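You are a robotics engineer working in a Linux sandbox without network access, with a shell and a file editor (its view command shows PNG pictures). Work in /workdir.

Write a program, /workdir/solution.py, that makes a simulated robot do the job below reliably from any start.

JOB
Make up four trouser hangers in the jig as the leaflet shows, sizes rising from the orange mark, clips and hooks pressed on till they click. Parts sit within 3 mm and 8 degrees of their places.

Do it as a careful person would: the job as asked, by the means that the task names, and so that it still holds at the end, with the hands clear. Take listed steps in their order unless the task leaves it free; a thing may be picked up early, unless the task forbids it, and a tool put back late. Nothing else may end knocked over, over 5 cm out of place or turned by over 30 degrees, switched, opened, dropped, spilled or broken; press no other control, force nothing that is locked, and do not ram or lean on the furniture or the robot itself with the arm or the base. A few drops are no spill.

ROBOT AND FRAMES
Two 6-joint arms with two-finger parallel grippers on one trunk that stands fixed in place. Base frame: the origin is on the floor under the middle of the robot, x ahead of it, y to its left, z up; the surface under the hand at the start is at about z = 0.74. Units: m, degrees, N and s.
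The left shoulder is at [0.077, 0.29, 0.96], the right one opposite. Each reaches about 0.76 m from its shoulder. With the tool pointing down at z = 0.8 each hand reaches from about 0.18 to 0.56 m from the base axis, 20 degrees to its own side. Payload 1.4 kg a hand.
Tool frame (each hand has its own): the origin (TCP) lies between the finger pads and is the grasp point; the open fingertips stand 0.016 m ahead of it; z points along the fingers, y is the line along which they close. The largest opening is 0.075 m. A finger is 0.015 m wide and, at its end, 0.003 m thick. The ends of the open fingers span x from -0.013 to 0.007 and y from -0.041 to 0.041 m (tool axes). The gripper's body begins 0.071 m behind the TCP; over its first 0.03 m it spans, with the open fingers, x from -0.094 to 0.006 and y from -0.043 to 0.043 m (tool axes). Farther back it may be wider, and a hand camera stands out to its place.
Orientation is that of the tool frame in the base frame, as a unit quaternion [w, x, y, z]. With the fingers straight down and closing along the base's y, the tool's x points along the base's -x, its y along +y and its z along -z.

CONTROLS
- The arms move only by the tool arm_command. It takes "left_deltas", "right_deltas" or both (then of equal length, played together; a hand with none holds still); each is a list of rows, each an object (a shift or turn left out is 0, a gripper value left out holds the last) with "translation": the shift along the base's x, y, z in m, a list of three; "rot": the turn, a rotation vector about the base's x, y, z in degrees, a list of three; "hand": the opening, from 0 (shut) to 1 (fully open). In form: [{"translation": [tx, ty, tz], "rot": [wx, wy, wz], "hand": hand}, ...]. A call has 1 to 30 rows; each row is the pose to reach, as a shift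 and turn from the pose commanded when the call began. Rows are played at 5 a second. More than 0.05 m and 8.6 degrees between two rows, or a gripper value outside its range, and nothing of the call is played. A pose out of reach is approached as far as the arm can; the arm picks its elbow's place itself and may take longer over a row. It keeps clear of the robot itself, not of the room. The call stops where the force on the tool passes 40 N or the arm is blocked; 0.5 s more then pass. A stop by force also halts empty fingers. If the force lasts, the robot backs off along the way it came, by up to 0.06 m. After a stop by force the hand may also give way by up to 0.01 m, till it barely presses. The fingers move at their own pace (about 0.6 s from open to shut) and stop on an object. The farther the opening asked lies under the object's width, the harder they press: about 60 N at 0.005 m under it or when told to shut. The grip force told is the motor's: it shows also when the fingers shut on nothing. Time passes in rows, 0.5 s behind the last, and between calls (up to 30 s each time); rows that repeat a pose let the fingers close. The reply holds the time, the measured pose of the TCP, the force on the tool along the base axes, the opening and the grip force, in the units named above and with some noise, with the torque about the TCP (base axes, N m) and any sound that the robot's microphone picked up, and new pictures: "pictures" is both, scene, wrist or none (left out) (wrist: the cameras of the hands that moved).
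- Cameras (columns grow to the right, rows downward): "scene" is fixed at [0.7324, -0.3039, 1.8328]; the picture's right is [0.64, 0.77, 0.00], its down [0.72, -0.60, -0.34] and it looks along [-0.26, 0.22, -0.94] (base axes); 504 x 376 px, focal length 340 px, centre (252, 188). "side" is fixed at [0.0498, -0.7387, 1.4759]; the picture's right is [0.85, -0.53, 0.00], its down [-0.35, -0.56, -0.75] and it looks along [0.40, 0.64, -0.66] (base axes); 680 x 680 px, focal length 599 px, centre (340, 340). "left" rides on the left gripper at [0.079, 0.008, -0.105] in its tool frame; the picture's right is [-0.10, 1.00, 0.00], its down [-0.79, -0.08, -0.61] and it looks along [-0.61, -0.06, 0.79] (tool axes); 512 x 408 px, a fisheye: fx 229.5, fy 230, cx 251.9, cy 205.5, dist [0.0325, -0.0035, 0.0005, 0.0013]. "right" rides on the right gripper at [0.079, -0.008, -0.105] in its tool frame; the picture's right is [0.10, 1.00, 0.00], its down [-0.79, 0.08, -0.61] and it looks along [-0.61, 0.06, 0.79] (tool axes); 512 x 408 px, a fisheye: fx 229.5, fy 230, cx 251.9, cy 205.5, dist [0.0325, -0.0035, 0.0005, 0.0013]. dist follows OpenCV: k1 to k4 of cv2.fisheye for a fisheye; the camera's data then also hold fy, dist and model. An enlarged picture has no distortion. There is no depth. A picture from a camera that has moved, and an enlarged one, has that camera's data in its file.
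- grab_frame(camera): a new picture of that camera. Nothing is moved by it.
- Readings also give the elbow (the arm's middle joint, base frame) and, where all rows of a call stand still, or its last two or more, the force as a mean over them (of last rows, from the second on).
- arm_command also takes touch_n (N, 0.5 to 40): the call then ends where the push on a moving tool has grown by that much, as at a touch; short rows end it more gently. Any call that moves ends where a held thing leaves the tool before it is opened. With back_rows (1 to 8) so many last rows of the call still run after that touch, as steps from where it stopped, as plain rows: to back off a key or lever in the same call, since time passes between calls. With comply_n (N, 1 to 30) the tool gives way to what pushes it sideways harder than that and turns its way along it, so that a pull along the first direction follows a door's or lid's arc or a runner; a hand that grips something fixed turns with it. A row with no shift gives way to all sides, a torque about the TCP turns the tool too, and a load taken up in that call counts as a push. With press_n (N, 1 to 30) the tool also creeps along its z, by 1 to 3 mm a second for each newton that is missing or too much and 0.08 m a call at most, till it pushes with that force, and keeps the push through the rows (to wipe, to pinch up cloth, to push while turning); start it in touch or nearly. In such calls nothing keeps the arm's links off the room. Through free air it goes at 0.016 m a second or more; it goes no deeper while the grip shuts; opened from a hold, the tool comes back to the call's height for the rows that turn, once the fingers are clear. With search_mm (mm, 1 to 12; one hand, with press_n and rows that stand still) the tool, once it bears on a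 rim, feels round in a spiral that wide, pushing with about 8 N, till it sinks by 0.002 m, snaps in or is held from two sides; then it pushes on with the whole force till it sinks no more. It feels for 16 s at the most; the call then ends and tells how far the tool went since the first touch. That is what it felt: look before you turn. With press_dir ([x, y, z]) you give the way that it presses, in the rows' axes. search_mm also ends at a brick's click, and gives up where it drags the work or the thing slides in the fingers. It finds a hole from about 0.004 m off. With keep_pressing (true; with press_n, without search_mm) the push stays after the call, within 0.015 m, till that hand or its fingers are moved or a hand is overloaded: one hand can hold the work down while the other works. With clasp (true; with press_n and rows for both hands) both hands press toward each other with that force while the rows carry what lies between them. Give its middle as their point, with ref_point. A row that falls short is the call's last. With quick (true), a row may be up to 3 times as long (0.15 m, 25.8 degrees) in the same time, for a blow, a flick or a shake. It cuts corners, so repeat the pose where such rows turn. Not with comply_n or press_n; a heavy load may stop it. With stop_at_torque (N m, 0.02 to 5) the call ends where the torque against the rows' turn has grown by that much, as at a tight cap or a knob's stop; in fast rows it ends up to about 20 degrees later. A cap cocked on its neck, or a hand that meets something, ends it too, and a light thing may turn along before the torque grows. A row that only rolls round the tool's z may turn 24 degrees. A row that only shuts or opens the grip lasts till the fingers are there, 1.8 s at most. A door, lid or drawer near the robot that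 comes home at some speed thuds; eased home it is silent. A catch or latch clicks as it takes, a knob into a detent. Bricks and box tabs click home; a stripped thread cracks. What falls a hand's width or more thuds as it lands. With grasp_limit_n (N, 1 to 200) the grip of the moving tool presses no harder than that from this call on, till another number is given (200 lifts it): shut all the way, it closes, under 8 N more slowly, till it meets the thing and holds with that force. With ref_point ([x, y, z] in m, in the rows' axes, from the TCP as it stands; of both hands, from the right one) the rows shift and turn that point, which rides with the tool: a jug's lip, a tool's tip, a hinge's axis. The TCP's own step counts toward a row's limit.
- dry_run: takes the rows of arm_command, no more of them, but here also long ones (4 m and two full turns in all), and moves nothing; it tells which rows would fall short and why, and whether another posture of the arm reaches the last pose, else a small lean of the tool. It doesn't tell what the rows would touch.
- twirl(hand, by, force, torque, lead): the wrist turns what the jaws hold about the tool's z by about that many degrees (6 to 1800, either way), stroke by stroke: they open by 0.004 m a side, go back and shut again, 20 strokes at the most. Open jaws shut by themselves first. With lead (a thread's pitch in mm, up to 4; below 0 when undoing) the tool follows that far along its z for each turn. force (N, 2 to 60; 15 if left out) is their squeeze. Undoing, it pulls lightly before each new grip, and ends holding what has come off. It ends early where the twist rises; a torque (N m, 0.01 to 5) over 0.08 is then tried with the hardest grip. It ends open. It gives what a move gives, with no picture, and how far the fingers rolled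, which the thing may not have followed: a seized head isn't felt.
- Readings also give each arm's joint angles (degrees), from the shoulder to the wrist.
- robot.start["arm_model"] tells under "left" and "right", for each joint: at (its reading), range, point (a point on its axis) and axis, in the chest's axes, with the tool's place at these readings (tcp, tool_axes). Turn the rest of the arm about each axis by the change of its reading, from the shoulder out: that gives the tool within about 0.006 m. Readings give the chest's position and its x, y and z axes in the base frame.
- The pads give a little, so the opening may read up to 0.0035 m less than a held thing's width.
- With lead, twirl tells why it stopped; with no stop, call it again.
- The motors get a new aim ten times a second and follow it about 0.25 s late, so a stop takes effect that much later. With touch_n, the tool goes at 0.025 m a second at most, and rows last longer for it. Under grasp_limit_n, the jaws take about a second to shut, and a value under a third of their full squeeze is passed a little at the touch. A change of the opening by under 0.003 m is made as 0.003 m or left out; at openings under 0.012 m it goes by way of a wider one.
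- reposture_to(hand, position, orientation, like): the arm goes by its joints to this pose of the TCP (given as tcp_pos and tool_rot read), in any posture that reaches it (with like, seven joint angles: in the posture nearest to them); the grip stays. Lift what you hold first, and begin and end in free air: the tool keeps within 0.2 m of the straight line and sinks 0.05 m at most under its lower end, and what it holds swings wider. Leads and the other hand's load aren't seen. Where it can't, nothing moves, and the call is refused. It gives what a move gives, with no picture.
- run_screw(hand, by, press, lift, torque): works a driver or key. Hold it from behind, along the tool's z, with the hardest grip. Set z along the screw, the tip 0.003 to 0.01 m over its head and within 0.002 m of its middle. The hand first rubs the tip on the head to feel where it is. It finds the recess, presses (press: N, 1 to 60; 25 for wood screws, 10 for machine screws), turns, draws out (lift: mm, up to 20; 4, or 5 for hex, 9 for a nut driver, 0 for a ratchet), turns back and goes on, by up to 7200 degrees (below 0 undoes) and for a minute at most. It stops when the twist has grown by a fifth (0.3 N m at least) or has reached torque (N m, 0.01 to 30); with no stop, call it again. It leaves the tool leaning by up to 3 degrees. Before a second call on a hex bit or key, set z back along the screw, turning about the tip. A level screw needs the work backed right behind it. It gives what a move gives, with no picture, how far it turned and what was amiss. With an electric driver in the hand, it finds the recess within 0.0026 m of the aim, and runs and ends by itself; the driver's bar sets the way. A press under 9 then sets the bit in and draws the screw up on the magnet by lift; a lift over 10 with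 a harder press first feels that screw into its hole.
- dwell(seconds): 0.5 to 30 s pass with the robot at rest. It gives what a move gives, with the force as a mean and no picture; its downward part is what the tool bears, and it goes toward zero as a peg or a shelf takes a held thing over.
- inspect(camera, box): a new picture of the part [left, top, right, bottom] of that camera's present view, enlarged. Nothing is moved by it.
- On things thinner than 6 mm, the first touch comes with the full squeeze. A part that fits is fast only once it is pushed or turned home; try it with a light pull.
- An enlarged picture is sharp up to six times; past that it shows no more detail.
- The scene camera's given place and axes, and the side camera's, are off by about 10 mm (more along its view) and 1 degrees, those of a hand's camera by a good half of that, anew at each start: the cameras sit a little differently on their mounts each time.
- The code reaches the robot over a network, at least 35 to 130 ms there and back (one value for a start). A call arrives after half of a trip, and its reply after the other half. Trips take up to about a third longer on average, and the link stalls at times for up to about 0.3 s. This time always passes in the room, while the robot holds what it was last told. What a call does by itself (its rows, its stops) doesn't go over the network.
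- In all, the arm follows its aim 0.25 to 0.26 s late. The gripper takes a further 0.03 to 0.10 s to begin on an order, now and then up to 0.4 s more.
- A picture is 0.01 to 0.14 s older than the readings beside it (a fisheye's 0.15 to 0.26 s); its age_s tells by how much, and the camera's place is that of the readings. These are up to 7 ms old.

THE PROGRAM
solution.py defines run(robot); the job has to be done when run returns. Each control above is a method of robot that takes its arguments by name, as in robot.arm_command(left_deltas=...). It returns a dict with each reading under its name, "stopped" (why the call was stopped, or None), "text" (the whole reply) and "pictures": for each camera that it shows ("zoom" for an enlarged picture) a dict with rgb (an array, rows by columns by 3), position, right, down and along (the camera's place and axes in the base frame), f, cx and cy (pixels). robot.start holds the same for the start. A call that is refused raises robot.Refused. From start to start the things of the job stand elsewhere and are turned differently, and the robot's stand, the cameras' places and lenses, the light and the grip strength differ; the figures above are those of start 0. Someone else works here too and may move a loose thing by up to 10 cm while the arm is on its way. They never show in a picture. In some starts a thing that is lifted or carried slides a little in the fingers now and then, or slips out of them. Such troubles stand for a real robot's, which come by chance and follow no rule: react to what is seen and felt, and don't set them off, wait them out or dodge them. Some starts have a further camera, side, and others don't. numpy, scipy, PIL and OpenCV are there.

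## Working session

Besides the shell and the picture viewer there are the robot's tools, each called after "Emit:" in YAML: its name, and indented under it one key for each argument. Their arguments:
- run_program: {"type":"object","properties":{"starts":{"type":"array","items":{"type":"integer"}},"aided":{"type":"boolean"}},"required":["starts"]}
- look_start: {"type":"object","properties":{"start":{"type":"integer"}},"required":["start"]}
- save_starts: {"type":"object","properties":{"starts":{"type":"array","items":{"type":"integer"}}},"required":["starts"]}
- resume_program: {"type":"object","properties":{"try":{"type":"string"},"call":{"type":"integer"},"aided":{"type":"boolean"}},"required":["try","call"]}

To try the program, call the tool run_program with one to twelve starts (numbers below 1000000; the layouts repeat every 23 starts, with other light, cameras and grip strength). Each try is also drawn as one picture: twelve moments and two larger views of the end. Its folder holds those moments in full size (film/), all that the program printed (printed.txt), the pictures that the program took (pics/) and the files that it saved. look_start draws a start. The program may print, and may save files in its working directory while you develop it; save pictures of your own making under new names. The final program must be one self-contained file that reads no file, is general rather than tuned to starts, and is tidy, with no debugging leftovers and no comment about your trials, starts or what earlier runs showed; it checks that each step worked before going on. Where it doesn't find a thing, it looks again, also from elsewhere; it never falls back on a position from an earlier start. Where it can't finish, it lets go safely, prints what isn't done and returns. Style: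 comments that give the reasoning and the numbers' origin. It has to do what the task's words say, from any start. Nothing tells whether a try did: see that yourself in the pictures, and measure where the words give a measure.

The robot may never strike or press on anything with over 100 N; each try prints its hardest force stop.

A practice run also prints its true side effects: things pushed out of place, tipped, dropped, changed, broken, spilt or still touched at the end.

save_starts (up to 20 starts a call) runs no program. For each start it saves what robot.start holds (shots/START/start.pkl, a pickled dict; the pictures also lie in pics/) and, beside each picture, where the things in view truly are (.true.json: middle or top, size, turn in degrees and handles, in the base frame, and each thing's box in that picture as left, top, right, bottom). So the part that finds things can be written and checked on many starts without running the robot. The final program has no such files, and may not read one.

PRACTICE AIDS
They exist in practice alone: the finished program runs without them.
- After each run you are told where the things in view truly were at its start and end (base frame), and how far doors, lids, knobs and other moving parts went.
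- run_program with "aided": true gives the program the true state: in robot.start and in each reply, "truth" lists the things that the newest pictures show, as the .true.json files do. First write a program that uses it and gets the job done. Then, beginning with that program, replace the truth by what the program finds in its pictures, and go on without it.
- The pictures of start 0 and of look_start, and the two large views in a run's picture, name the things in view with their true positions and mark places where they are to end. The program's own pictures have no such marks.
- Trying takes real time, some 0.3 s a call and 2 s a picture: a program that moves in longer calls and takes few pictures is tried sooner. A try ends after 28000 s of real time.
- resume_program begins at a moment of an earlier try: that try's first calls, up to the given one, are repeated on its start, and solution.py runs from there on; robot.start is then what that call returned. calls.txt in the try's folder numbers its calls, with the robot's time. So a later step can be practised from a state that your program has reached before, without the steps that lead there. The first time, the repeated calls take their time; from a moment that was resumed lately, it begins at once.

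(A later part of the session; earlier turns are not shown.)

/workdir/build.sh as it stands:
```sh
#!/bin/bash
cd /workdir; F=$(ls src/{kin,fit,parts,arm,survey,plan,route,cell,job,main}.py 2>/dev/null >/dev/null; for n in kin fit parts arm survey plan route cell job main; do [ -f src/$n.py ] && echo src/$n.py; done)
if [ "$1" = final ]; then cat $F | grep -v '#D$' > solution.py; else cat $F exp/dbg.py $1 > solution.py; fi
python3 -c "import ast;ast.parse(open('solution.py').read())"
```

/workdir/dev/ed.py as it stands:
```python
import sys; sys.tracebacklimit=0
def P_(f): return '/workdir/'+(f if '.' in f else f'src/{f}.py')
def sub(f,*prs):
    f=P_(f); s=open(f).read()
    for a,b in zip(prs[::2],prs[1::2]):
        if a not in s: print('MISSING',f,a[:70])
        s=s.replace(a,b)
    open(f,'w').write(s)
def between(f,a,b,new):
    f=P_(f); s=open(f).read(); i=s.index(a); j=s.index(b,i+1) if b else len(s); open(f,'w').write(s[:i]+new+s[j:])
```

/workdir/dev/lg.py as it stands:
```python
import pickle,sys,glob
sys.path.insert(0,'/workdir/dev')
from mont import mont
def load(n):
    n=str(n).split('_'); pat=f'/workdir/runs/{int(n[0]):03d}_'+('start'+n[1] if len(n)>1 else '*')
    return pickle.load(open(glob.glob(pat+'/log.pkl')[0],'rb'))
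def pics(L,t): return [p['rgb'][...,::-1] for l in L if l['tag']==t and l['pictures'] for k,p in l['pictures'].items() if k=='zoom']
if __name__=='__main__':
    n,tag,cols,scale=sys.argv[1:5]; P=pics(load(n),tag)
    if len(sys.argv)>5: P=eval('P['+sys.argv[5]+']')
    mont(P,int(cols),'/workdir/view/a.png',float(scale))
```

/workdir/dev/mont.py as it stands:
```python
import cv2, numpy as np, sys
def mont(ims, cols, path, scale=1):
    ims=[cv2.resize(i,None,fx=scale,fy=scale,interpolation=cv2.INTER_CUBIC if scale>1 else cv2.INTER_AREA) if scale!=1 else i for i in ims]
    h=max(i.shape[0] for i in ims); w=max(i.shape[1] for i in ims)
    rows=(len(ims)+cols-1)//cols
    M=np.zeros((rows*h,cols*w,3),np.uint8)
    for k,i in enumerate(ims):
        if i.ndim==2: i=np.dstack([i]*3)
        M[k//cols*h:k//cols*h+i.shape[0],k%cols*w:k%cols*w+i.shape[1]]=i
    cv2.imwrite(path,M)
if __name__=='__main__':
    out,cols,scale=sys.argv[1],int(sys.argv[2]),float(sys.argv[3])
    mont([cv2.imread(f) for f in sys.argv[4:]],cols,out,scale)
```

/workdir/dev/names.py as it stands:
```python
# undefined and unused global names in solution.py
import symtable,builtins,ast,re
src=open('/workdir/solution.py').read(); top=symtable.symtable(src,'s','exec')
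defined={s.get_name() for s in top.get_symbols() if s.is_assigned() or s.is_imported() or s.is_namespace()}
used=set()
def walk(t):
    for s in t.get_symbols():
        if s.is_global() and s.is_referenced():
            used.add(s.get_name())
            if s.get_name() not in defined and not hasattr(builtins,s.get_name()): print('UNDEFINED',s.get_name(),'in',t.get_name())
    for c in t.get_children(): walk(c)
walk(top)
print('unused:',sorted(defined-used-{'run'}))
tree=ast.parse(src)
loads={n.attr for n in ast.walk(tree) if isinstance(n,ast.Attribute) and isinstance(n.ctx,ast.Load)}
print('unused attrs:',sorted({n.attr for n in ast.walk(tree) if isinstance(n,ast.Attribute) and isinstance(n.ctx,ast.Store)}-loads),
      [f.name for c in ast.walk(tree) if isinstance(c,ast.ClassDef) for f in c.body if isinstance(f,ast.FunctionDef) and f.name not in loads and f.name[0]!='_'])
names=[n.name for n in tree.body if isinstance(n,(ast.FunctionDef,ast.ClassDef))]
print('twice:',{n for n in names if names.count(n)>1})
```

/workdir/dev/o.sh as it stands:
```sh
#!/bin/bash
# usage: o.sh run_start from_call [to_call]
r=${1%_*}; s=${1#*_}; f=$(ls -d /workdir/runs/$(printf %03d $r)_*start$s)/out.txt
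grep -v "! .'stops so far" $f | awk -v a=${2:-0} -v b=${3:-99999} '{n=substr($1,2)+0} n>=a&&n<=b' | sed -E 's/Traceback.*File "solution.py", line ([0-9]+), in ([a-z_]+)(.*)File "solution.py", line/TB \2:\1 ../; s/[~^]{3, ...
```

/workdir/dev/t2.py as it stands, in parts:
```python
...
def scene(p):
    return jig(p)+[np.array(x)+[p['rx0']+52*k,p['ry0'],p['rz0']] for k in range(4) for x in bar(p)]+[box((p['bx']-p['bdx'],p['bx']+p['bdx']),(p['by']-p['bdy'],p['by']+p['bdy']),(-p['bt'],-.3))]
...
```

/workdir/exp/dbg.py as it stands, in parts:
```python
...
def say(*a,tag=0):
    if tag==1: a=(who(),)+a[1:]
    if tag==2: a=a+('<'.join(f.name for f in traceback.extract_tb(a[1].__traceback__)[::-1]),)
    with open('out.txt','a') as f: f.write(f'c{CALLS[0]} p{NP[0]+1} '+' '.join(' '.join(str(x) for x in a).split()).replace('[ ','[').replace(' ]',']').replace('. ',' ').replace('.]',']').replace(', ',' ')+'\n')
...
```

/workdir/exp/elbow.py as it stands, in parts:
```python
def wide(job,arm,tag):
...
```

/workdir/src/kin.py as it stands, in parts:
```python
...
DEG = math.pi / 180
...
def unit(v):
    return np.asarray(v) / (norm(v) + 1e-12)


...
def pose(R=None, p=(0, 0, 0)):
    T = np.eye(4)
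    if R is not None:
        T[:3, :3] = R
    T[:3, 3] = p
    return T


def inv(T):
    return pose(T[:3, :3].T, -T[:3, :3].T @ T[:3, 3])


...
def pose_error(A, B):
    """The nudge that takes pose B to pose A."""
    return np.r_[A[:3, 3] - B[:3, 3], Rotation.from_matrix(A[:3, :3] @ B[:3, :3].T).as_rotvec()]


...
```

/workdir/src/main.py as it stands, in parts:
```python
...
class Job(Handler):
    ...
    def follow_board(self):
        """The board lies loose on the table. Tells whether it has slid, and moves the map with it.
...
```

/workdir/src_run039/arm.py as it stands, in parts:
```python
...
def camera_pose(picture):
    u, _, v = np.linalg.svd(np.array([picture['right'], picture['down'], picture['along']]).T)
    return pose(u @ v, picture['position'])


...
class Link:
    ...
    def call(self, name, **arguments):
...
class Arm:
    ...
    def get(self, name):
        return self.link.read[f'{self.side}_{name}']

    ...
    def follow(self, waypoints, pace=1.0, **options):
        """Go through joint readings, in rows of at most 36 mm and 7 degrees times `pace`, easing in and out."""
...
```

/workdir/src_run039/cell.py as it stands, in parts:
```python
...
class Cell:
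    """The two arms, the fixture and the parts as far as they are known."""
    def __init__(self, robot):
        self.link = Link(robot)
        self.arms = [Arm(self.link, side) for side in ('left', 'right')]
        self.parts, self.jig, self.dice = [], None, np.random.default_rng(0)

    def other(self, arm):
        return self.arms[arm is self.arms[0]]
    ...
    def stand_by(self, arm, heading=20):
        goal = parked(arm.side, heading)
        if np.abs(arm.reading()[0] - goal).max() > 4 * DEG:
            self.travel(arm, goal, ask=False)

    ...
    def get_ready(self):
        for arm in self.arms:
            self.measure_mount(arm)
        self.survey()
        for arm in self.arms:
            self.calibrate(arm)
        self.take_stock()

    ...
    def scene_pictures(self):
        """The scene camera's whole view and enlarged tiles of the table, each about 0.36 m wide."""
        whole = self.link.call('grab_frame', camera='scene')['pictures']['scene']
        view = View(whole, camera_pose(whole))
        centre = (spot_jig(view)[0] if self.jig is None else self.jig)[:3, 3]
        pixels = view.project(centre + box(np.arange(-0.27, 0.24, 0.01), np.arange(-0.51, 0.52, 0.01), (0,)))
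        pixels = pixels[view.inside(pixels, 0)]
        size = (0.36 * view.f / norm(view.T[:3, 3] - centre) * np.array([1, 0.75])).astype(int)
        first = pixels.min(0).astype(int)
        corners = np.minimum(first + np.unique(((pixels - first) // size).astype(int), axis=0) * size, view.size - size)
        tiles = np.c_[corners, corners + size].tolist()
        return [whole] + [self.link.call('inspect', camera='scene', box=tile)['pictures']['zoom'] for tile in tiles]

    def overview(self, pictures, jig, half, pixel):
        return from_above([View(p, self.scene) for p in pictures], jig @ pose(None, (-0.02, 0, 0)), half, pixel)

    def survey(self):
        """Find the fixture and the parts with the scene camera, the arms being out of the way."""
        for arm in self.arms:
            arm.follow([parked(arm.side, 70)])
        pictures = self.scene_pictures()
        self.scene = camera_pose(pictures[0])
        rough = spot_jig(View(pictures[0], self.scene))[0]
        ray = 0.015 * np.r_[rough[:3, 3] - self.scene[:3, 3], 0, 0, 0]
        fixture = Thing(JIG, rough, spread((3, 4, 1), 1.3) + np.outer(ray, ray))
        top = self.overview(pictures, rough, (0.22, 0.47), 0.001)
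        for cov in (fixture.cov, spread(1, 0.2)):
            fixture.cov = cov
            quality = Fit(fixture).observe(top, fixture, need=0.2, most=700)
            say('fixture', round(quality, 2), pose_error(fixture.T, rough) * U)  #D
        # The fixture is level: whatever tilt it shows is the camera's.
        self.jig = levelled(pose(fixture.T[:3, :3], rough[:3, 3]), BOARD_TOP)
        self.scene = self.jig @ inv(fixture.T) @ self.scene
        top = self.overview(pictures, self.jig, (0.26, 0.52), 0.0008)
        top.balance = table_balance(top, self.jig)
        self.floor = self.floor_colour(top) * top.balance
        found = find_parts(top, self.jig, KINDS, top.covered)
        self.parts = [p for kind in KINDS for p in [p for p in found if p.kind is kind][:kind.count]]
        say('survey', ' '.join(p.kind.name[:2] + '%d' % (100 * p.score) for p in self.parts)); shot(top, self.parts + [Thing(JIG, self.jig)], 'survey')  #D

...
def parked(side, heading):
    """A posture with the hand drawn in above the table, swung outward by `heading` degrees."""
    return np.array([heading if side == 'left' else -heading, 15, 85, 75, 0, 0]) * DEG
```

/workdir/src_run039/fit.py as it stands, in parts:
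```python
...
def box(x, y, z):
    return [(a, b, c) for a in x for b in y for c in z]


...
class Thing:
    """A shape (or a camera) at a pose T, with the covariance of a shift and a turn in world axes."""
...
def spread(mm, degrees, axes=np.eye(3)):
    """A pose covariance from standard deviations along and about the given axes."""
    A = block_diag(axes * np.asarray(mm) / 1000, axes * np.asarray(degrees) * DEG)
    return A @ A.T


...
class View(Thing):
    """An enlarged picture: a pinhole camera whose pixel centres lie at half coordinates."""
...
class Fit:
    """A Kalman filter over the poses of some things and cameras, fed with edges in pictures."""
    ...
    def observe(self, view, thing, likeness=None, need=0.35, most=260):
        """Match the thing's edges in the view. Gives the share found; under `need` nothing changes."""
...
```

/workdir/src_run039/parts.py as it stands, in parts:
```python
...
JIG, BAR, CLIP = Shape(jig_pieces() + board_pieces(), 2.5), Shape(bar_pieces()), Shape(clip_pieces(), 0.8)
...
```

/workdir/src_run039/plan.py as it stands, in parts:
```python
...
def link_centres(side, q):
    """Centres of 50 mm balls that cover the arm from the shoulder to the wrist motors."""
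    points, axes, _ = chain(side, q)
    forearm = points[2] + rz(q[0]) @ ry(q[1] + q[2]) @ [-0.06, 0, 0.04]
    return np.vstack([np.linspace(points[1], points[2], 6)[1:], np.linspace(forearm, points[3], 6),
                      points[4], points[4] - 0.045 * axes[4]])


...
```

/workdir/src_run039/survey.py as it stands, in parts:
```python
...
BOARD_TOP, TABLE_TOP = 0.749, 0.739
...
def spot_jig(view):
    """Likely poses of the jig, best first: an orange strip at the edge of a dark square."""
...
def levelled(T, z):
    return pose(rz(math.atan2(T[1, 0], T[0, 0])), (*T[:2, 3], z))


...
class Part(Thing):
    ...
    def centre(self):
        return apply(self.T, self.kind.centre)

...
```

View /workdir/view/b.png

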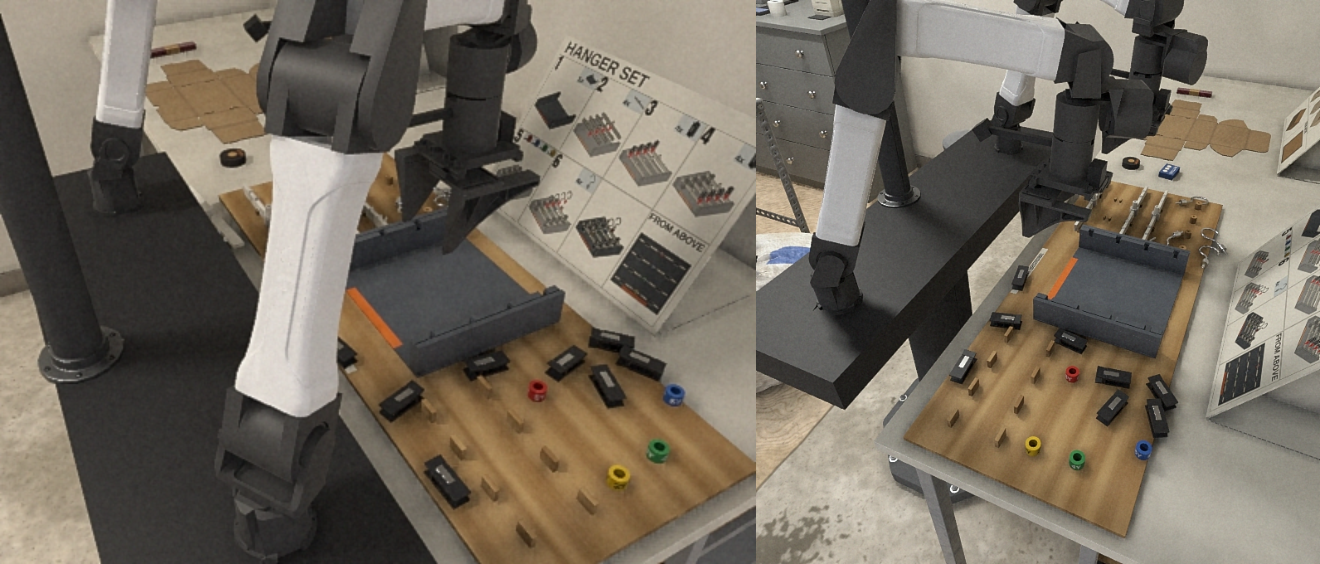

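```bash
cd /workdir && python3 - <<'E'
exec(open('/workdir/dev/ed.py').read())
sub('cell','''        self.parts, self.jig, self.dice = [], None, np.random.default_rng(0)
''','''        self.parts, self.jig, self.dice = [], None, np.random.default_rng(0)
        self.fixed_camera = self.scene = self.floor = None
''',
'''        """The scene camera's whole view and enlarged tiles of the table, each about 0.36 m wide."""
        whole = self.link.call('grab_frame', camera='scene')['pictures']['scene']
''','''        """The fixed camera's whole view and enlarged tiles of the table, each about 0.36 m wide."""
        camera = self.fixed_camera
        whole = self.link.call('grab_frame', camera=camera)['pictures'][camera]
''',"self.link.call('inspect', camera='scene', box=tile)","self.link.call('inspect', camera=camera, box=tile)")
between('cell','    def survey(self):','''        top = self.overview(pictures, self.jig, (0.26, 0.52), 0.0008)''','''    def clear_view(self, eye):
        """Park each arm where it hides least of the table from a camera. As a rule that is far to its own side."""
        rays = np.array([unit(spot - eye) for spot in np.array(box((0.3, 0.45, 0.6), np.linspace(-0.4, 0.4, 17), (0.75,)))])
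        for arm in self.arms:
            postures = [parked(arm.side, heading) for heading in (70, 20, -25)]
            gaps = [norm(np.cross(rays[:, None], link_centres(arm.side, q) - eye), axis=2).min(1) for q in postures]
            arm.follow([postures[np.argmin((np.array(gaps) < 0.06).sum(1))]])

    def find_fixture(self, camera):
        """Find the jig and its board with a fixed camera. Tells how well they fit, and gives the pictures."""
        self.clear_view(self.link.lenses[camera]['position'])
        self.fixed_camera, self.jig = camera, None
        pictures = self.scene_pictures()
        self.scene = camera_pose(pictures[0])
        rough = spot_jig(View(pictures[0], self.scene))[0]
        ray = 0.015 * np.r_[rough[:3, 3] - self.scene[:3, 3], 0, 0, 0]
        fixture = Thing(JIG, rough, spread((3, 4, 1), 1.3) + np.outer(ray, ray))
        top = self.overview(pictures, rough, (0.22, 0.47), 0.001)
        for cov in (fixture.cov, spread(1, 0.2)):
            fixture.cov = cov
            quality = Fit(fixture).observe(top, fixture, need=0.2, most=700)
            say('fixture', round(quality, 2), pose_error(fixture.T, rough) * U)  #D
        # The fixture is level: whatever tilt it shows is the camera's.
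        self.jig = levelled(pose(fixture.T[:3, :3], rough[:3, 3]), BOARD_TOP)
        self.scene = self.jig @ inv(fixture.T) @ self.scene
        return quality, pictures

    def survey(self):
        """Find the fixture and the parts with the scene camera or, where that gets no view, with the side camera."""
        quality, pictures = self.find_fixture('scene')
        if quality < 0.25 and 'side' in self.link.lenses:
            quality, pictures = self.find_fixture('side')
        for arm in self.arms:
            self.stand_by(arm, 70)
''')
sub('cell','''        rays = np.array([unit(spot - eye) for spot in np.array(box((0.3, 0.45, 0.6), np.linspace(-0.4, 0.4, 17), (0.75,)))])
''','''        rays = np.array(box((0.3, 0.45, 0.6), np.linspace(-0.4, 0.4, 17), (BOARD_TOP,))) - eye
        rays /= norm(rays, axis=1)[:, None]
''')
E
cat exp/short.py; sed -n 1,200p exp/dbg.py
```

```text
_seats=seats_of
def seats_of(jig):
    s=_seats(jig); keep=[x for x in s if x.kind is not CLIPS and (x.bar or x).name in('bar 4','bar 2')]
    return keep
Job.bring_out=lambda s:None
def _hp(self):
    return True
Job.hangers_in_place=_hp
HOOKS.holds[-1].cost=0; HOOKS.holds[0].cost=3


import re, pickle, time, traceback, sys
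NP=[0]; CALLS=[0]; T00=time.time(); KEEP=[]
np.set_printoptions(precision=1,suppress=True,linewidth=170,legacy='1.25')
U=np.array([1000,1000,1000,57.3,57.3,57.3])
def who():
    f=sys._getframe(2); n=[]
    while f and len(n)<2:
        if f.f_code.co_name not in('refit','watch'): n.append(f.f_code.co_name)
        f=f.f_back
    return {'check_grip':'held','pick':'pre','hand_over':'offer','aim':'target','fit':'after'}.get(n[0],n[0])
def say(*a,tag=0):
    if tag==1: a=(who(),)+a[1:]
    if tag==2: a=a+('<'.join(f.name for f in traceback.extract_tb(a[1].__traceback__)[::-1]),)
    with open('out.txt','a') as f: f.write(f'c{CALLS[0]} p{NP[0]+1} '+' '.join(' '.join(str(x) for x in a).split()).replace('[ ','[').replace(' ]',']').replace('. ',' ').replace('.]',']').replace(', ',' ')+'\n')
def desc(g):
    h=f"{g.arm.side[0].upper()} hold{np.round(g.hold.centre*1000)} w{g.hold.width*1000:.0f}"
    if g.T is None: return h
    T=g.T; return h+' y%d l%d t%d'%(math.atan2(-T[0,1],T[1,1])/DEG,math.atan2(-T[2,0],-T[2,2])/DEG,math.asin(T[2,1])/DEG)
_call=Link.call
def _logged(s,name,**k):
    r=_call(s,name,**k); CALLS[0]+=1
    extra=[t for t in r['text'].split('\n') if t and not t.startswith(('left_','right_','chest','time','left joints','right joints')) and 'times; it' not in t and 'stops so far' not in t and 'since the first touch' not in t and 'it sank and bears' not in t and 'hardest press' not in t]
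    if extra and name not in('grab_frame','dry_run'): say('  !',re.sub(r'hand out of reach, approached as far as the arm can: |rows? [-0-9, ]+:?|the arm would |; the commanded pose.*|\(the readings are from.*','',str(extra))[:200])
    return r
Link.call=_logged
def shot(v,things,name):
    NP[0]+=1; name=name or who()
    names={id(v):k for k,v in dict(JIG=JIG,BAR=BAR,CLIP=CLIP,MARKER=MARKER,HOOK=HOOK,F0=FINGERS[0],F1=FINGERS[1],PALM=PALM).items()}
    pack=lambda t:(names.get(id(t.shape)),getattr(getattr(t,'kind',None),'name',None),t.T.copy(),t.cov.copy(),getattr(t,'prior',None))
    pickle.dump(dict(name=name,call=CALLS[0],jpg=cv2.imencode('.jpg',v.raw.clip(0,255).astype(np.uint8),[1,97,cv2.IMWRITE_JPEG_SAMPLING_FACTOR,cv2.IMWRITE_JPEG_SAMPLING_FACTOR_444])[1],T=v.T,f=v.f,centre=v.centre,things=[pack(t) for t in things],screens=[pack(t) for t in v.screens if t not in things],balance=getattr(v,'balance',None)),open(f'v{NP[0]:03d}.pkl','wb'))
def dump(job,seat):
    ix=lambda p:job.parts.index(p) if p in job.parts else None
    pickle.dump(dict(jig=job.jig,scene=job.scene,floor=job.floor,parts=[(p.kind.name,{k:v for k,v in vars(p).items() if k not in('kind','shape','prior')}) for p in job.parts],
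        seat=job.seats.index(seat),seats=[ix(s.part) for s in job.seats],q=[a.reading()[0] for a in job.arms],gaps=[a.get('finger_gap') for a in job.arms],
        lenses={c:{**{k:v for k,v in p.items() if k!='rgb'},'shape':p['rgb'].shape} for c,p in job.link.lenses.items()},
        arms=[({k:v for k,v in vars(a).items() if k not in('link','load','held')},a.load and (ix(a.load),a.load.kind.holds.index(a.held.hold),a.held.T,a.held.grip,a.held.opening)) for a in job.arms]),open(f'd{CALLS[0]:04d}.pkl','wb'))
def restore(robot,d):
    robot.start['pictures']={c:{**p,'rgb':np.zeros(p['shape'],np.uint8)} for c,p in d['lenses'].items()}
    job=Job(robot); K={k.name:k for k in KINDS}; job.jig,job.scene,job.floor=d['jig'],d['scene'],d['floor']
    for n,v in d['parts']: p=Part(K[n],v['T']); vars(p).update(v); job.parts.append(p)
    job.seats=seats_of(job.jig)
    for s,i in zip(job.seats,d['seats']): s.part=None if i is None else job.parts[i]
    for a,(v,h) in zip(job.arms,d['arms']):
        vars(a).update(v)
        if h: a.load=job.parts[h[0]]; a.held=Grasp(a,a.load.kind.holds[h[1]],*h[2:],0)
    return job
def final_look(job):
    p=job.link.enlarge('scene',job.scene,apply(job.jig,box((-.115,.115),(-.13,.13),(0,.15))),.01)
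    shot(View(p,job.scene),[],'end')
if 'run' in globals(): main=run
def resumed(robot,upto=20):
    job=restore(robot,STATE)
    job.seats=job.seats[:upto]; job.fill_seats(); say('in place',job.hangers_in_place())
    job.leave(); final_look(job)
def run(robot):
    try: main(robot)
    except Exception: say('CRASH',traceback.format_exc()); print('CRASH')
    pickle.dump(KEEP,open('keep.pkl','wb'))
    say('END real %d s cpu %d s'%(time.time()-T00,time.process_time()))
```

```bash
cd /workdir && sed -i "s/p=job.link.enlarge('scene',job.scene/p=job.link.enlarge(job.fixed_camera,job.scene/; s/job=Job(robot); K={k.name:k for k in KINDS}; job.jig/job=Job(robot); job.fixed_camera='scene'; K={k.name:k for k in KINDS}; job.jig/" exp/dbg.py && cat > exp/ready.py <<'E'

_ff=Cell.find_fixture
def _forced(s,camera):
    q,p=_ff(s,camera)
    return (0 if camera=='scene' and s.link.lenses['scene']['position'][2]>1.5 else q),p
Cell.find_fixture=_forced
def _mu(s):
    s.get_ready(); say('READY',s.fixed_camera,len(s.parts),s.jig[:3,3]*1000,round(math.atan2(s.jig[1,0],s.jig[0,0])/DEG,1), s.follow_board())
    for p in s.parts: say('part',p.kind.name,p.centre()*1000,round(p.score,2))
Job.make_up=_mu
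E
./build.sh exp/ready.py && python3 dev/names.py; W=200 dev/o.sh 39_254 140 200; W=200 dev/o.sh 39_254 726 830
```

```text
UNDEFINED STATE in resumed
unused: ['LOOP_R', 'resumed']
unused attrs: ['prior'] []
twice: {'run'}
c142 p34 check_seat bar [76 76] [-0.8 -1.5 0.3] [0.1 -0.4 -0.2]
c142 p35 seated 1.7 [0.1 -0.4 -0.2]
c142 p35 === bar 1
c144 p35 NOTE propped 56 63
c144 p35 examine bar [56 55] [1.5 2.4 3.1] at [183.8 228.3 3.7] [-0.9 0.1 0.3] -0.7
c144 p36 route pass 9.3 L hold[0 0 32] w12 y3 l50 t14
c146 p36 pre bar [37 38] [-0 1.7 -0.1] [-0.1 0.4 -0.2]
c150 p37 closed 0.0102 0.012 [-0.4 0.4 -2.1 0.1 -0.3 0.1] [0.7 -0.7 0.5]
c152 p37 held bar [32 64] [18.1 1.3 -2.3] [-2.7 12.7 7.6]
c152 p38 step pass 4.4 R hold[0 0 32] w12
c155 p38 offer bar [6 46] [-7.6 17.7 1.5] [6 1.9 -4.6]
c159 p39 closed 0.0195 0.012 [1.2 0.3 0.1 0.3 -0.3 -0.5] [1.2 -0.1 -0.3]
c159 p39 TROUBLE the fingers did not close on the part as planned close_on<hand_over
c160 p39 held bar [48 75] [-1.4 7.5 -4.1] [18.1 5.5 -4.1]
c162 p40 step pass 5.0 R hold[0 0 32] w12
c166 p40 offer bar [5 44] [-2.8 13.9 -2.1] [-6.6 0.1 -8.8]
c170 p41 closed 0.0213 0.012 [-0.7 0.6 0.4 0.6 0.9 -0] [0.9 -1.3 0.5]
c170 p41 TROUBLE the fingers did not close on the part as planned close_on<hand_over
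c171 p41 held bar [76 79] [-1 0 -0.1] [-0.7 5 0.1]
c173 p42 step pass 7.5 R hold[0 0 32] w12
c177 p42 offer bar [10 45] [-3.8 10.5 0.4] [-8.2 0.9 -8.2]
c181 p43 closed 0.018 0.012 [0.6 -0.2 0 0.3 0.3 0.1] [0.3 -1.2 1.0]
c181 p43 TROUBLE the fingers did not close on the part as planned close_on<hand_over
c182 p43 held bar [74 76] [0.3 0.2 0] [0.3 1.1 -0.8]
c184 p44 step pass 8.9 R hold[0 28 9] w18
c188 p44 offer bar [48 45] [-3.3 3.9 5.8] [-0.5 -1.9 3.8]
c192 p45 closed 0.018 0.018 [0.3 -0.2 0.1 0.3 0.1 0] [0.6 0.5 0.1]
c195 p45 held bar [46 48] [-0.5 0.8 -1.8] [0.8 -0.6 0]
c195 p46 step pass 4.7 L hold[0 0 32] w12
c199 p46 offer bar [48 49] [-0.1 3.4 1.2] [-3.2 -0 -8.8]
c726 p155 check_seat yellow marker [77 78] [-2.6 0.7 0.5] [0.3 -0.2 2]
c726 p156 seated 2.8 [0.3 -0.2 0]
c726 p156 === hook 4
c728 p156 examine hook [53 53] [4.5 -4 -1.4] at [-181.9 372.1 2.2] [1 0.1 -0.2] -2.3
c728 p157 route pass 11.1 L hold[0 0 27] w15 y-4 l29 t0
c730 p157 pre hook [58 60] [1.7 0.6 1] [-0.1 -0.8 -1.5]
c734 p158 closed 0.0135 0.015 [1.2 0.7 -0.3 0.5 -0.1 -0.3] [0.6 0.5 0.1]
c736 p158 held hook [61 61] [-1.2 0.2 1.1] [-2.6 0.1 -0.9]
c736 p159 step pass 11.8 R hold[0 -13 57] w4
c739 p159 offer hook [58 36] [-2 1.3 2.8] [-0.8 -1.4 0]
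c743 p160 closed 0.003 0.004 [0.4 -0.7 0.9 0.9 -0.5 0] [0.1 -0.4 0.4]
c746 p160 held hook [55 59] [1.5 0.7 -0.2] [-2.3 1.5 -0]
c746 p161 step pass 6.2 L hold[0 0 27] w15
c750 p161 offer hook [37 43] [6.1 5.8 -0.6] [2.7 -6.6 3.2]
c754 p162 closed 0.0 0.015 [1 1.3 -1.3 0.8 0.1 0.2] [-0.7 1.0 0.1]
c754 p162 TROUBLE the fingers did not close on the part as planned close_on<hand_over
c755 p162 held hook [66 66] [0.3 0 0.1] [-0.4 0 -0.2]
c757 p163 step pass 8.2 L hold[0 0 27] w15
c761 p163 offer hook [40 47] [6.9 -10.8 -2.6] [2.9 2.4 -5.5]
c765 p164 closed 0.0 0.015 [1.6 0.3 -2.3 0.1 -0.1 0.1] [0.0 4.3 -1.2]
c765 p164 TROUBLE the fingers did not close on the part as planned close_on<hand_over
c766 p164 held hook [33 38] [-0.4 -3.8 0.1] [-5 1 -4.2]
c767 p165 NOTE swung 43 32 [-0.8 0.5 -0.8 8.4 -3.5 -11.8]
c769 p166 step pass 12.4 L hold[0 0 27] w15
c772 p166 offer hook [36 43] [3.7 -7.6 -0] [-2.6 -8.9 -6.8]
c776 p167 closed 0.0 0.015 [-1.9 -1.6 -1.7 0.5 -0.1 -0.3] [0.9 1.2 0.4]
c776 p167 TROUBLE the fingers did not close on the part as planned close_on<hand_over
c777 p167 held hook [23 10] [0.4 3.3 -1.8] [5.4 2.7 1.9]
c778 p168 NOTE swung 73 60 [-10.8 -19.2 17.2 -25.5 10.8 -4.4]
c780 p169 step pass 12.5 L hold[0 0 27] w15
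c784 p169 offer hook [69 56] [1.2 1 2.5] [-2.1 -0.1 0.3]
c787 p170 closed 0.0132 0.015 [0.5 0.8 0.4 -0.3 -0.4 0] [-0.9 0.1 -1.0]
c790 p170 held hook [73 74] [1.6 0.8 -0.6] [-0.2 -0.3 -0.7]
c790 p171 step fit 7.6 L hold[0 0 27] w15 y105 l-30 t0
c793 p171 jig left 0.62 [-1.6 -0.4 -0.9 0 0.1 -0.1] 2
c794 p172 held hook [68 69] [-0.1 -0.1 0.2] [0 0.2 0.6]
c795 p173 target red marker [31 37] [0.3 0.8 0] [-0 0 0]
c795 p174 witness 271 0.93 72 [-0.9 -0.3 0.3]
c804 p174 pin l red marker 19 [-0.2 1 0.6] [0.3 -0.1 0]
c805 p175 TROUBLE a pin is not seen over its hole thread<fit
c806 p175 held hook [65 65] [0 0.4 0.8] [-1.6 0 -0.1]
c808 p176 step fit 9.5 L hold[0 0 27] w15 y104 l-29 t0
c810 p176 jig left 0.59 [-0 1.2 -1.6 0.3 0.3 0] 4
c811 p177 held hook [65 66] [0.1 0.1 0.3] [-0.2 -0.1 -0.1]
c812 p178 target red marker [57 56] [0.9 -0.1 0.1] [0 -0.6 -0]
c812 p179 witness 254 0.94 74 [-0.6 -0.8 0.3]
c821 p179 pin l red marker 20 [0.8 -0.3 -3] [0.4 0.1 0]
c822 p180 TROUBLE a pin is not seen over its hole thread<fit
c823 p180 held hook [66 65] [0.1 0 1] [0.2 -0.1 -0.5]
c825 p181 step fit 11.6 L hold[0 0 27] w15 y105 l-29 t0
c827 p181 jig left 0.6 [-0.7 -0.9 -0.8 0.1 0.2 -0.2] 2
c828 p182 held hook [66 67] [0.1 -0 0.1] [0 -0 -0.2]
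c829 p183 target red marker [30 29] [0 0.4 -0] [-0 0.1 -0]
```

Emit:
run_program:
  starts: [272,253,254,255]

```text
start 272: the program ran to its end; ended at 252 s after 119 calls; force stops 0; side effects: none; picture: runs/045_start272/film.png
truly, at the start (base frame, m): hanger bar middle [0.285, 0.305, 0.768], turned -90.0 degrees; yellow size marker middle [0.424, -0.354, 0.757], turned 95.0 degrees; hanger bar middle [0.198, 0.384, 0.75], turned 94.0 degrees; green size marker middle [0.489, -0.348, 0.757], turned 16.0 degrees; hanger bar middle [0.389, 0.305, 0.768], turned -90.0 degrees; blue size marker middle [0.57, -0.295, 0.757], turned 88.0 degrees; hanger bar middle [0.441, 0.305, 0.768], turned -90.0 degrees; red size marker middle [0.429, -0.21, 0.757], turned -19.0 degrees; trouser clip middle [0.259, -0.27, 0.758], turned -177.0 degrees; trouser clip middle [0.571, -0.186, 0.758], turned -135.0 degrees; swivel hook middle [0.506, 0.419, 0.755], turned 136.0 degrees; trouser clip middle [0.247, -0.027, 0.758], turned -168.0 degrees; trouser clip middle [0.509, -0.245, 0.758], turned 162.0 degrees; swivel hook middle [0.587, 0.279, 0.75], turned -140.0 degrees; trouser clip middle [0.4, -0.144, 0.758], turned -96.0 degrees; trouser clip middle [0.492, -0.189, 0.758], turned -78.0 degrees
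truly, at the end (base frame, m): hanger bar middle [0.285, 0.305, 0.768], turned -90.0 degrees; yellow size marker middle [0.424, -0.354, 0.757], turned 95.0 degrees; hanger bar middle [0.198, 0.384, 0.75], turned 94.0 degrees; green size marker middle [0.489, -0.348, 0.757], turned 16.0 degrees; hanger bar middle [0.389, 0.305, 0.768], turned -90.0 degrees; blue size marker middle [0.57, -0.295, 0.757], turned 88.0 degrees; hanger bar middle [0.441, 0.305, 0.768], turned -90.0 degrees; red size marker middle [0.429, -0.21, 0.757], turned -19.0 degrees; trouser clip middle [0.259, -0.27, 0.758], turned -177.0 degrees; trouser clip middle [0.571, -0.186, 0.758], turned -135.0 degrees; swivel hook middle [0.506, 0.419, 0.755], turned 136.0 degrees; trouser clip middle [0.247, -0.027, 0.758], turned -168.0 degrees; trouser clip middle [0.509, -0.245, 0.758], turned 162.0 degrees; swivel hook middle [0.587, 0.279, 0.75], turned -140.0 degrees; trouser clip middle [0.4, -0.144, 0.758], turned -96.0 degrees; trouser clip middle [0.492, -0.189, 0.758], turned -78.0 degrees
Four hangers are made up.

start 253: the program ran to its end; ended at 237 s after 136 calls; force stops 0; side effects: none; picture: runs/045_start253/film.png
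truly, at the start (base frame, m): hanger bar middle [0.385, 0.255, 0.768], turned -90.0 degrees; yellow size marker middle [0.651, -0.236, 0.757], turned 93.0 degrees; hanger bar middle [0.437, 0.255, 0.768], turned -90.0 degrees; green size marker middle [0.318, -0.187, 0.75], turned 100.0 degrees; hanger bar middle [0.489, 0.255, 0.768], turned -90.0 degrees; blue size marker middle [0.564, -0.311, 0.757], turned -67.0 degrees; hanger bar middle [0.348, 0.313, 0.768], turned 91.0 degrees; red size marker middle [0.679, -0.193, 0.757], turned -35.0 degrees; trouser clip middle [0.53, -0.216, 0.758], turned -116.0 degrees; trouser clip middle [0.651, -0.463, 0.757], turned -43.0 degrees; swivel hook middle [0.609, 0.203, 0.755], turned -144.0 degrees; trouser clip middle [0.331, -0.029, 0.755], turned 53.0 degrees; trouser clip middle [0.52, -0.341, 0.758], turned -49.0 degrees; swivel hook middle [0.349, 0.099, 0.755], turned -13.0 degrees; trouser clip middle [0.417, -0.46, 0.757], turned -170.0 degrees; trouser clip middle [0.439, -0.319, 0.758], turned 173.0 degrees
truly, at the end (base frame, m): hanger bar middle [0.385, 0.255, 0.768], turned -90.0 degrees; yellow size marker middle [0.651, -0.236, 0.757], turned 93.0 degrees; hanger bar middle [0.437, 0.255, 0.768], turned -90.0 degrees; green size marker middle [0.318, -0.187, 0.75], turned 100.0 degrees; hanger bar middle [0.489, 0.255, 0.768], turned -90.0 degrees; blue size marker middle [0.564, -0.311, 0.757], turned -67.0 degrees; hanger bar middle [0.348, 0.313, 0.768], turned 91.0 degrees; red size marker middle [0.679, -0.193, 0.757], turned -35.0 degrees; trouser clip middle [0.53, -0.216, 0.758], turned -116.0 degrees; trouser clip middle [0.651, -0.463, 0.757], turned -43.0 degrees; swivel hook middle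 [0.609, 0.203, 0.755], turned -144.0 degrees; trouser clip middle [0.331, -0.029, 0.755], turned 53.0 degrees; trouser clip middle [0.52, -0.341, 0.758], turned -49.0 degrees; swivel hook middle [0.349, 0.099, 0.755], turned -13.0 degrees; trouser clip middle [0.417, -0.46, 0.757], turned -170.0 degrees; trouser clip middle [0.439, -0.319, 0.758], turned 173.0 degrees
Four hangers are made up.

start 254: the program ran to its end; ended at 226 s after 118 calls; force stops 0; side effects: none; picture: runs/045_start254/film.png
truly, at the start (base frame, m): hanger bar middle [0.404, 0.458, 0.768], turned -91.0 degrees; yellow size marker middle [0.564, -0.175, 0.757], turned -172.0 degrees; hanger bar middle [0.72, 0.341, 0.75], turned -91.0 degrees; green size marker middle [0.37, 0.017, 0.757], turned 178.0 degrees; hanger bar middle [0.489, 0.405, 0.768], turned -90.0 degrees; blue size marker middle [0.531, -0.113, 0.757], turned -173.0 degrees; hanger bar middle [0.541, 0.405, 0.768], turned -90.0 degrees; red size marker middle [0.644, -0.201, 0.757], turned 48.0 degrees; trouser clip middle [0.461, -0.239, 0.758], turned -59.0 degrees; trouser clip middle [0.664, -0.131, 0.757], turned 70.0 degrees; swivel hook middle [0.339, 0.488, 0.752], turned -95.0 degrees; trouser clip middle [0.354, -0.126, 0.758], turned 33.0 degrees; trouser clip middle [0.664, -0.304, 0.757], turned -39.0 degrees; swivel hook middle [0.671, 0.501, 0.751], turned -46.0 degrees; trouser clip middle [0.324, -0.061, 0.749], turned -175.0 degrees; trouser clip middle [0.348, -0.23, 0.757], turned -131.0 degrees
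truly, at the end (base frame, m): hanger bar middle [0.404, 0.458, 0.768], turned -91.0 degrees; yellow size marker middle [0.564, -0.175, 0.757], turned -172.0 degrees; hanger bar middle [0.72, 0.341, 0.75], turned -91.0 degrees; green size marker middle [0.37, 0.017, 0.757], turned 178.0 degrees; hanger bar middle [0.489, 0.405, 0.768], turned -90.0 degrees; blue size marker middle [0.531, -0.113, 0.757], turned -173.0 degrees; hanger bar middle [0.541, 0.405, 0.768], turned -90.0 degrees; red size marker middle [0.644, -0.201, 0.757], turned 48.0 degrees; trouser clip middle [0.461, -0.239, 0.758], turned -59.0 degrees; trouser clip middle [0.664, -0.131, 0.757], turned 70.0 degrees; swivel hook middle [0.339, 0.488, 0.752], turned -95.0 degrees; trouser clip middle [0.354, -0.126, 0.758], turned 33.0 degrees; trouser clip middle [0.664, -0.304, 0.757], turned -39.0 degrees; swivel hook middle [0.671, 0.501, 0.751], turned -46.0 degrees; trouser clip middle [0.324, -0.061, 0.749], turned -175.0 degrees; trouser clip middle [0.348, -0.23, 0.757], turned -131.0 degrees
Four hangers are made up.

start 255: the program ran to its end; ended at 164 s after 96 calls; force stops 0; side effects: none; picture: runs/045_start255/film.png
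truly, at the start (base frame, m): hanger bar middle [0.385, 0.305, 0.768], turned -90.0 degrees; yellow size marker middle [0.54, -0.278, 0.757], turned 50.0 degrees; hanger bar middle [0.719, 0.244, 0.75], turned 86.0 degrees; green size marker middle [0.528, -0.323, 0.757], turned -86.0 degrees; hanger bar middle [0.489, 0.305, 0.768], turned -90.0 degrees; blue size marker middle [0.36, -0.192, 0.757], turned 8.0 degrees; hanger bar middle [0.541, 0.305, 0.768], turned -90.0 degrees; red size marker middle [0.641, -0.205, 0.757], turned 115.0 degrees; trouser clip middle [0.364, -0.051, 0.758], turned 99.0 degrees; trouser clip middle [0.683, -0.083, 0.757], turned 81.0 degrees; swivel hook middle [0.68, 0.424, 0.751], turned -62.0 degrees; trouser clip middle [0.338, -0.302, 0.757], turned -107.0 degrees; trouser clip middle [0.628, -0.296, 0.758], turned -54.0 degrees; swivel hook middle [0.422, 0.322, 0.755], turned 16.0 degrees; trouser clip middle [0.54, -0.176, 0.758], turned -112.0 degrees; trouser clip middle [0.351, -0.377, 0.758], turned 104.0 degrees
truly, at the end (base frame, m): hanger bar middle [0.385, 0.305, 0.768], turned -90.0 degrees; yellow size marker middle [0.54, -0.278, 0.757], turned 50.0 degrees; hanger bar middle [0.719, 0.244, 0.75], turned 86.0 degrees; green size marker middle [0.528, -0.323, 0.757], turned -86.0 degrees; hanger bar middle [0.489, 0.305, 0.768], turned -90.0 degrees; blue size marker middle [0.36, -0.192, 0.757], turned 8.0 degrees; hanger bar middle [0.541, 0.305, 0.768], turned -90.0 degrees; red size marker middle [0.641, -0.205, 0.757], turned 115.0 degrees; trouser clip middle [0.364, -0.051, 0.758], turned 99.0 degrees; trouser clip middle [0.683, -0.083, 0.757], turned 81.0 degrees; swivel hook middle [0.68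, 0.424, 0.751], turned -62.0 degrees; trouser clip middle [0.338, -0.302, 0.757], turned -107.0 degrees; trouser clip middle [0.628, -0.296, 0.758], turned -54.0 degrees; swivel hook middle [0.422, 0.322, 0.755], turned 16.0 degrees; trouser clip middle [0.54, -0.176, 0.758], turned -112.0 degrees; trouser clip middle [0.351, -0.377, 0.758], turned 104.0 degrees
Four hangers are made up.
```

```bash
cd /workdir; ./build.sh; for s in 272 253 254 255; do echo == $s; grep -E "fixture|survey|READY|NOTE jig| jig [lr]|CRASH" runs/045_start$s/out.txt | cut -c1-150 | awk '/ jig [lr]/{n++; if(n!=1&&n!=7)next}{print}'; grep " part " runs/045_start$s/out.txt | cut -d' ' -f4- | tr '\n' ';' | cut -c1-900; echo; done; grep -E "READY| jig [lr]" runs/039_start253/out.txt | head -2
```

```text
== 272
c23 p1 fixture 0.38 [-8.7 -12.5 10.7 0.5 -0.4 -0.3]
c23 p1 fixture 0.38 [-8.7 -12.6 10.7 0.5 -0.4 -0.3]
c24 p1 survey ba40 ba36 ba33 ba30 cl68 cl65 cl65 cl62 cl61 cl57 cl51 cl43 ye74 gr73 bl74 re73 ho39 ho34 ho30 ho29
c26 p2 jig left 0.54 [26.7 17.4 -7.2 2.1 3.1 -1.7] 6
c39 p8 jig right 0.56 [7.6 -9.9 -4.4 -1.2 3.3 1.6] 3
c116 p29 NOTE jig again 0.37 [-0.1 -0.2 -0 -0 0 0]
c116 p30 READY scene 20 [431.4 16.6 749] -0.3 False
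bar [653.7 -66.7 757.6] 0.6;bar [641 -28.5 789.8] 0.48;clip [258.3 -267.3 758.3] 0.69;clip [275.7 -143.8 758.2] 0.65;clip [509.1 -243.7 758.2] 0.65;clip [574.8 -233.9 757.9] 0.63;clip [491.1 -188.4 758.1] 0.61;clip [571 -184.9 757.8] 0.57;clip [399.5 -142.2 757.9] 0.52;yellow marker [423 -353.1 757.7] 0.74;green marker [488.1 -347.2 757.6] 0.73;blue marker [569.2 -294.9 757.8] 0.74;red marker [428.7 -209.1 757.7] 0.74;hook [596.9 274.6 747.5] 0.66;hook [493.3 244 753.3] 0.66;bar [184.6 -198.1 809.5] 0.53;clip [244.1 -23.4 758.7] 0.62;bar [187.9 -0 808] 0.57;hook [581.2 196.9 752.8] 0.62;hook [501.4 414.9 754.2] 0.67;

== 253
c26 p1 fixture 0.57 [-3.6 3.4 12.5 0 0.4 0.4]
c26 p1 fixture 0.59 [-3.6 3.4 12.6 0.1 0.5 0.4]
c38 p1 fixture 0.55 [0.4 2.3 -3.5 -0.2 -0.2 0.8]
c38 p1 fixture 0.54 [0.4 2.3 -3.5 -0.2 -0.2 0.8]
c38 p1 survey ba63 ba60 ba59 ba56 cl72 cl70 cl66 cl64 cl61 cl55 cl54 cl43 ye70 gr47 bl71 re69 ho48 ho45 ho37 ho37
c41 p2 jig left 0.56 [-29.4 -12 2.4 -3.7 -1.9 2.7] 5
c55 p8 jig right 0.61 [11.9 -6 1.6 1.7 2.5 -1.2] 1
c134 p23 NOTE jig again 0.54 [0 -0 -0 -0 -0 -0]
c134 p24 READY side 20 [531 -31 749] 0.8 False
bar [381 258.5 759.5] 0.63;bar [432.8 260.2 758.6] 0.61;bar [486.6 261.2 759.6] 0.69;bar [344.2 319.5 758.6] 0.61;clip [533.5 -212.2 758] 0.72;clip [444.4 -316 758] 0.7;clip [525.4 -338.1 757.9] 0.67;clip [519.1 -391.1 758.1] 0.65;clip [356.4 -98.1 757.8] 0.61;clip [423.8 -457 757.4] 0.55;clip [659.3 -457.2 756.6] 0.54;clip [331.6 -25.8 755.2] 0.54;yellow marker [655.9 -231.2 757.6] 0.7;green marker [317.1 -186.7 750.3] 0.74;blue marker [569.9 -307.4 757.5] 0.72;red marker [682.8 -187.2 756.7] 0.7;hook [347.5 110.2 754.5] 0.62;hook [691.6 -105.5 746.1] 0.62;hook [616.3 203.1 754.1] 0.63;hook [533.2 397.7 752.1] 0.54;

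== 254
c26 p1 fixture 0.63 [0.4 2.1 0.6 1.2 -0.5 0.9]
c26 p1 fixture 0.64 [0.4 2.1 0.6 1.2 -0.5 0.9]
c39 p1 fixture 0.52 [-2.9 4.7 2.4 -0.1 -0.3 -0]
c39 p1 fixture 0.52 [-2.9 4.7 2.4 -0.1 -0.3 -0]
c40 p1 survey ba62 ba61 ba59 ba38 cl69 cl62 cl62 cl60 cl56 cl54 cl33 cl30 ye72 gr72 bl62 re72 ho49 ho48 ho46 ho43
c42 p2 jig left 0.52 [12.6 -14.7 -8.6 2.8 2.1 -0.7] 3
c57 p8 jig right 0.6 [-13.5 -1.6 10.5 3.4 -3.8 -2.4] 6
c114 p27 NOTE jig again 0.42 [-0.2 0 0 -0 -0 0]
c114 p28 READY side 20 [531.6 111.8 749] -0.0 False
bar [405.6 455.1 759.4] 0.63;bar [542.9 401.5 759.2] 0.62;bar [490.9 404.5 760.2] 0.68;clip [666.3 -134.9 757.5] 0.69;clip [348.7 -233.8 757.2] 0.62;clip [355.9 -130.4 757.9] 0.62;clip [325.4 -65 748.1] 0.6;clip [664.7 -307.4 758] 0.56;clip [648.1 -262.1 757.9] 0.55;yellow marker [564.9 -176.9 758.2] 0.72;green marker [371.5 14.9 757.9] 0.73;blue marker [532.1 -115 758.1] 0.62;red marker [645 -203.4 758] 0.72;hook [339.1 320.5 749.3] 0.64;hook [345.3 486.9 752.1] 0.54;hook [681.3 507 752] 0.63;hook [604.1 445.2 755.3] 0.63;clip [512.2 -301.2 757.7] 0.6;clip [458.7 -246.6 758] 0.59;bar [292.6 67.9 749] 0.53;

== 255
c26 p1 fixture 0.56 [-3 -5.7 5.2 0.2 0.8 -1.2]
c26 p1 fixture 0.56 [-3.1 -5.7 5.2 0.2 0.8 -1.2]
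c40 p1 fixture 0.49 [-0.8 1.3 -4.3 0.4 -0.1 0.2]
c40 p1 fixture 0.49 [-0.9 1.6 -4 0.4 -0.1 0.2]
c40 p1 survey ba69 ba65 ba64 ba57 cl66 cl63 cl63 cl63 cl62 cl62 cl58 cl38 ye71 gr72 bl67 re75 ho53 ho49 ho47 ho39
c42 p2 jig left 0.59 [-0.3 -1.8 0.3 0.4 -2.3 2.2] 2
c58 p8 jig right 0.48 [12.8 4 -1.7 -4 1.5 1.4] 2
c94 p19 NOTE jig again 0.41 [0.1 -0.1 -0 0 0 -0]
c94 p20 READY side 20 [530.6 18.2 749] 0.2 False
bar [385.2 307 759.2] 0.69;bar [488.8 307.1 759.1] 0.66;bar [540.6 307.3 759] 0.65;bar [713.3 250.2 749.8] 0.63;clip [628.8 -293.5 757.8] 0.66;clip [553.3 -230.2 758.1] 0.64;clip [365.8 -48.2 758] 0.64;clip [678.2 -403.2 757.2] 0.63;clip [353.9 -375.1 757.9] 0.63;clip [540.2 -172.4 758] 0.63;clip [339.7 -300.2 756.1] 0.58;clip [686.3 -80 753.5] 0.58;yellow marker [541.5 -274.8 757.6] 0.72;green marker [529.5 -319.8 757.7] 0.72;blue marker [361.6 -189.2 757.6] 0.68;red marker [641.7 -201.5 757.5] 0.76;hook [418.7 332.6 755.2] 0.53;hook [585 285.3 754.3] 0.65;hook [690.4 436.7 749.2] 0.63;hook [627.5 208.9 787] 0.66;

c29 p2 jig left 0.53 [-15.5 3.9 2.9 -3.5 -2 2.4] 3
c32 p3 jig left 0.62 [-3.1 1.3 -1.5 0.8 -1.2 0.2] 4
```

```bash
cd /workdir/dev && cat truth.py | head -30; cat > x275.py <<'E'
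from lib import *
import re
def layout(L):
    t={}
    for f in glob.glob(f'/workdir/shots/{L}/pics/*.true.json'):
        d=json.load(open(f)); d=d if isinstance(d,list) else d.get('things',d)
        for o in d: t[(o['name'],tuple(o.get('middle') or o.get('top')))]=o
    return list(t.values())
if __name__=='__main__':
    for o in layout(19): print({k:v for k,v in o.items() if k!='box'})
E
python3 x275.py | cut -c1-200 | head -30
```

```text
import json,glob,numpy as np
def things(s):
    out={}
    for f in glob.glob(f'/workdir/shots/{s}/pics/*.true.json'):
        for t in json.load(open(f))['things']:
            out[(t['name'],tuple(t.get('centre',t.get('top',[]))))]=t
    return [out[k] for k in sorted(out)]
if __name__=='__main__':
    names=set()
    for s in list(range(26))+[46]:
        T=things(s)
        for t in T: names.add((t['name'],tuple(t['size']),tuple(t.keys())))
        def f(t): c=t['centre']; return '(%d,%d,%d y%d t%d)'%(c[0]*1000,c[1]*1000,c[2]*1000,t['yaw'],t['tilt'])
        print(s,'B',' '.join(f(t) for t in T if 'bar' in t['name']))
        print('  H',' '.join(f(t) for t in T if 'hook' in t['name']))
        print('  M',' '.join(t['name'][0]+f(t) for t in T if 'marker' in t['name']))
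    print(names)Traceback (most recent call last):
  File "/workdir/dev/x275.py", line 10, in <module>
    for o in layout(19): print({k:v for k,v in o.items() if k!='box'})
             ~~~~~~^^^^
  File "/workdir/dev/x275.py", line 7, in layout
    for o in d: t[(o['name'],tuple(o.get('middle') or o.get('top')))]=o
                             ~~~~~^^^^^^^^^^^^^^^^^^^^^^^^^^^^^^^^^
TypeError: 'NoneType' object is not iterable
```

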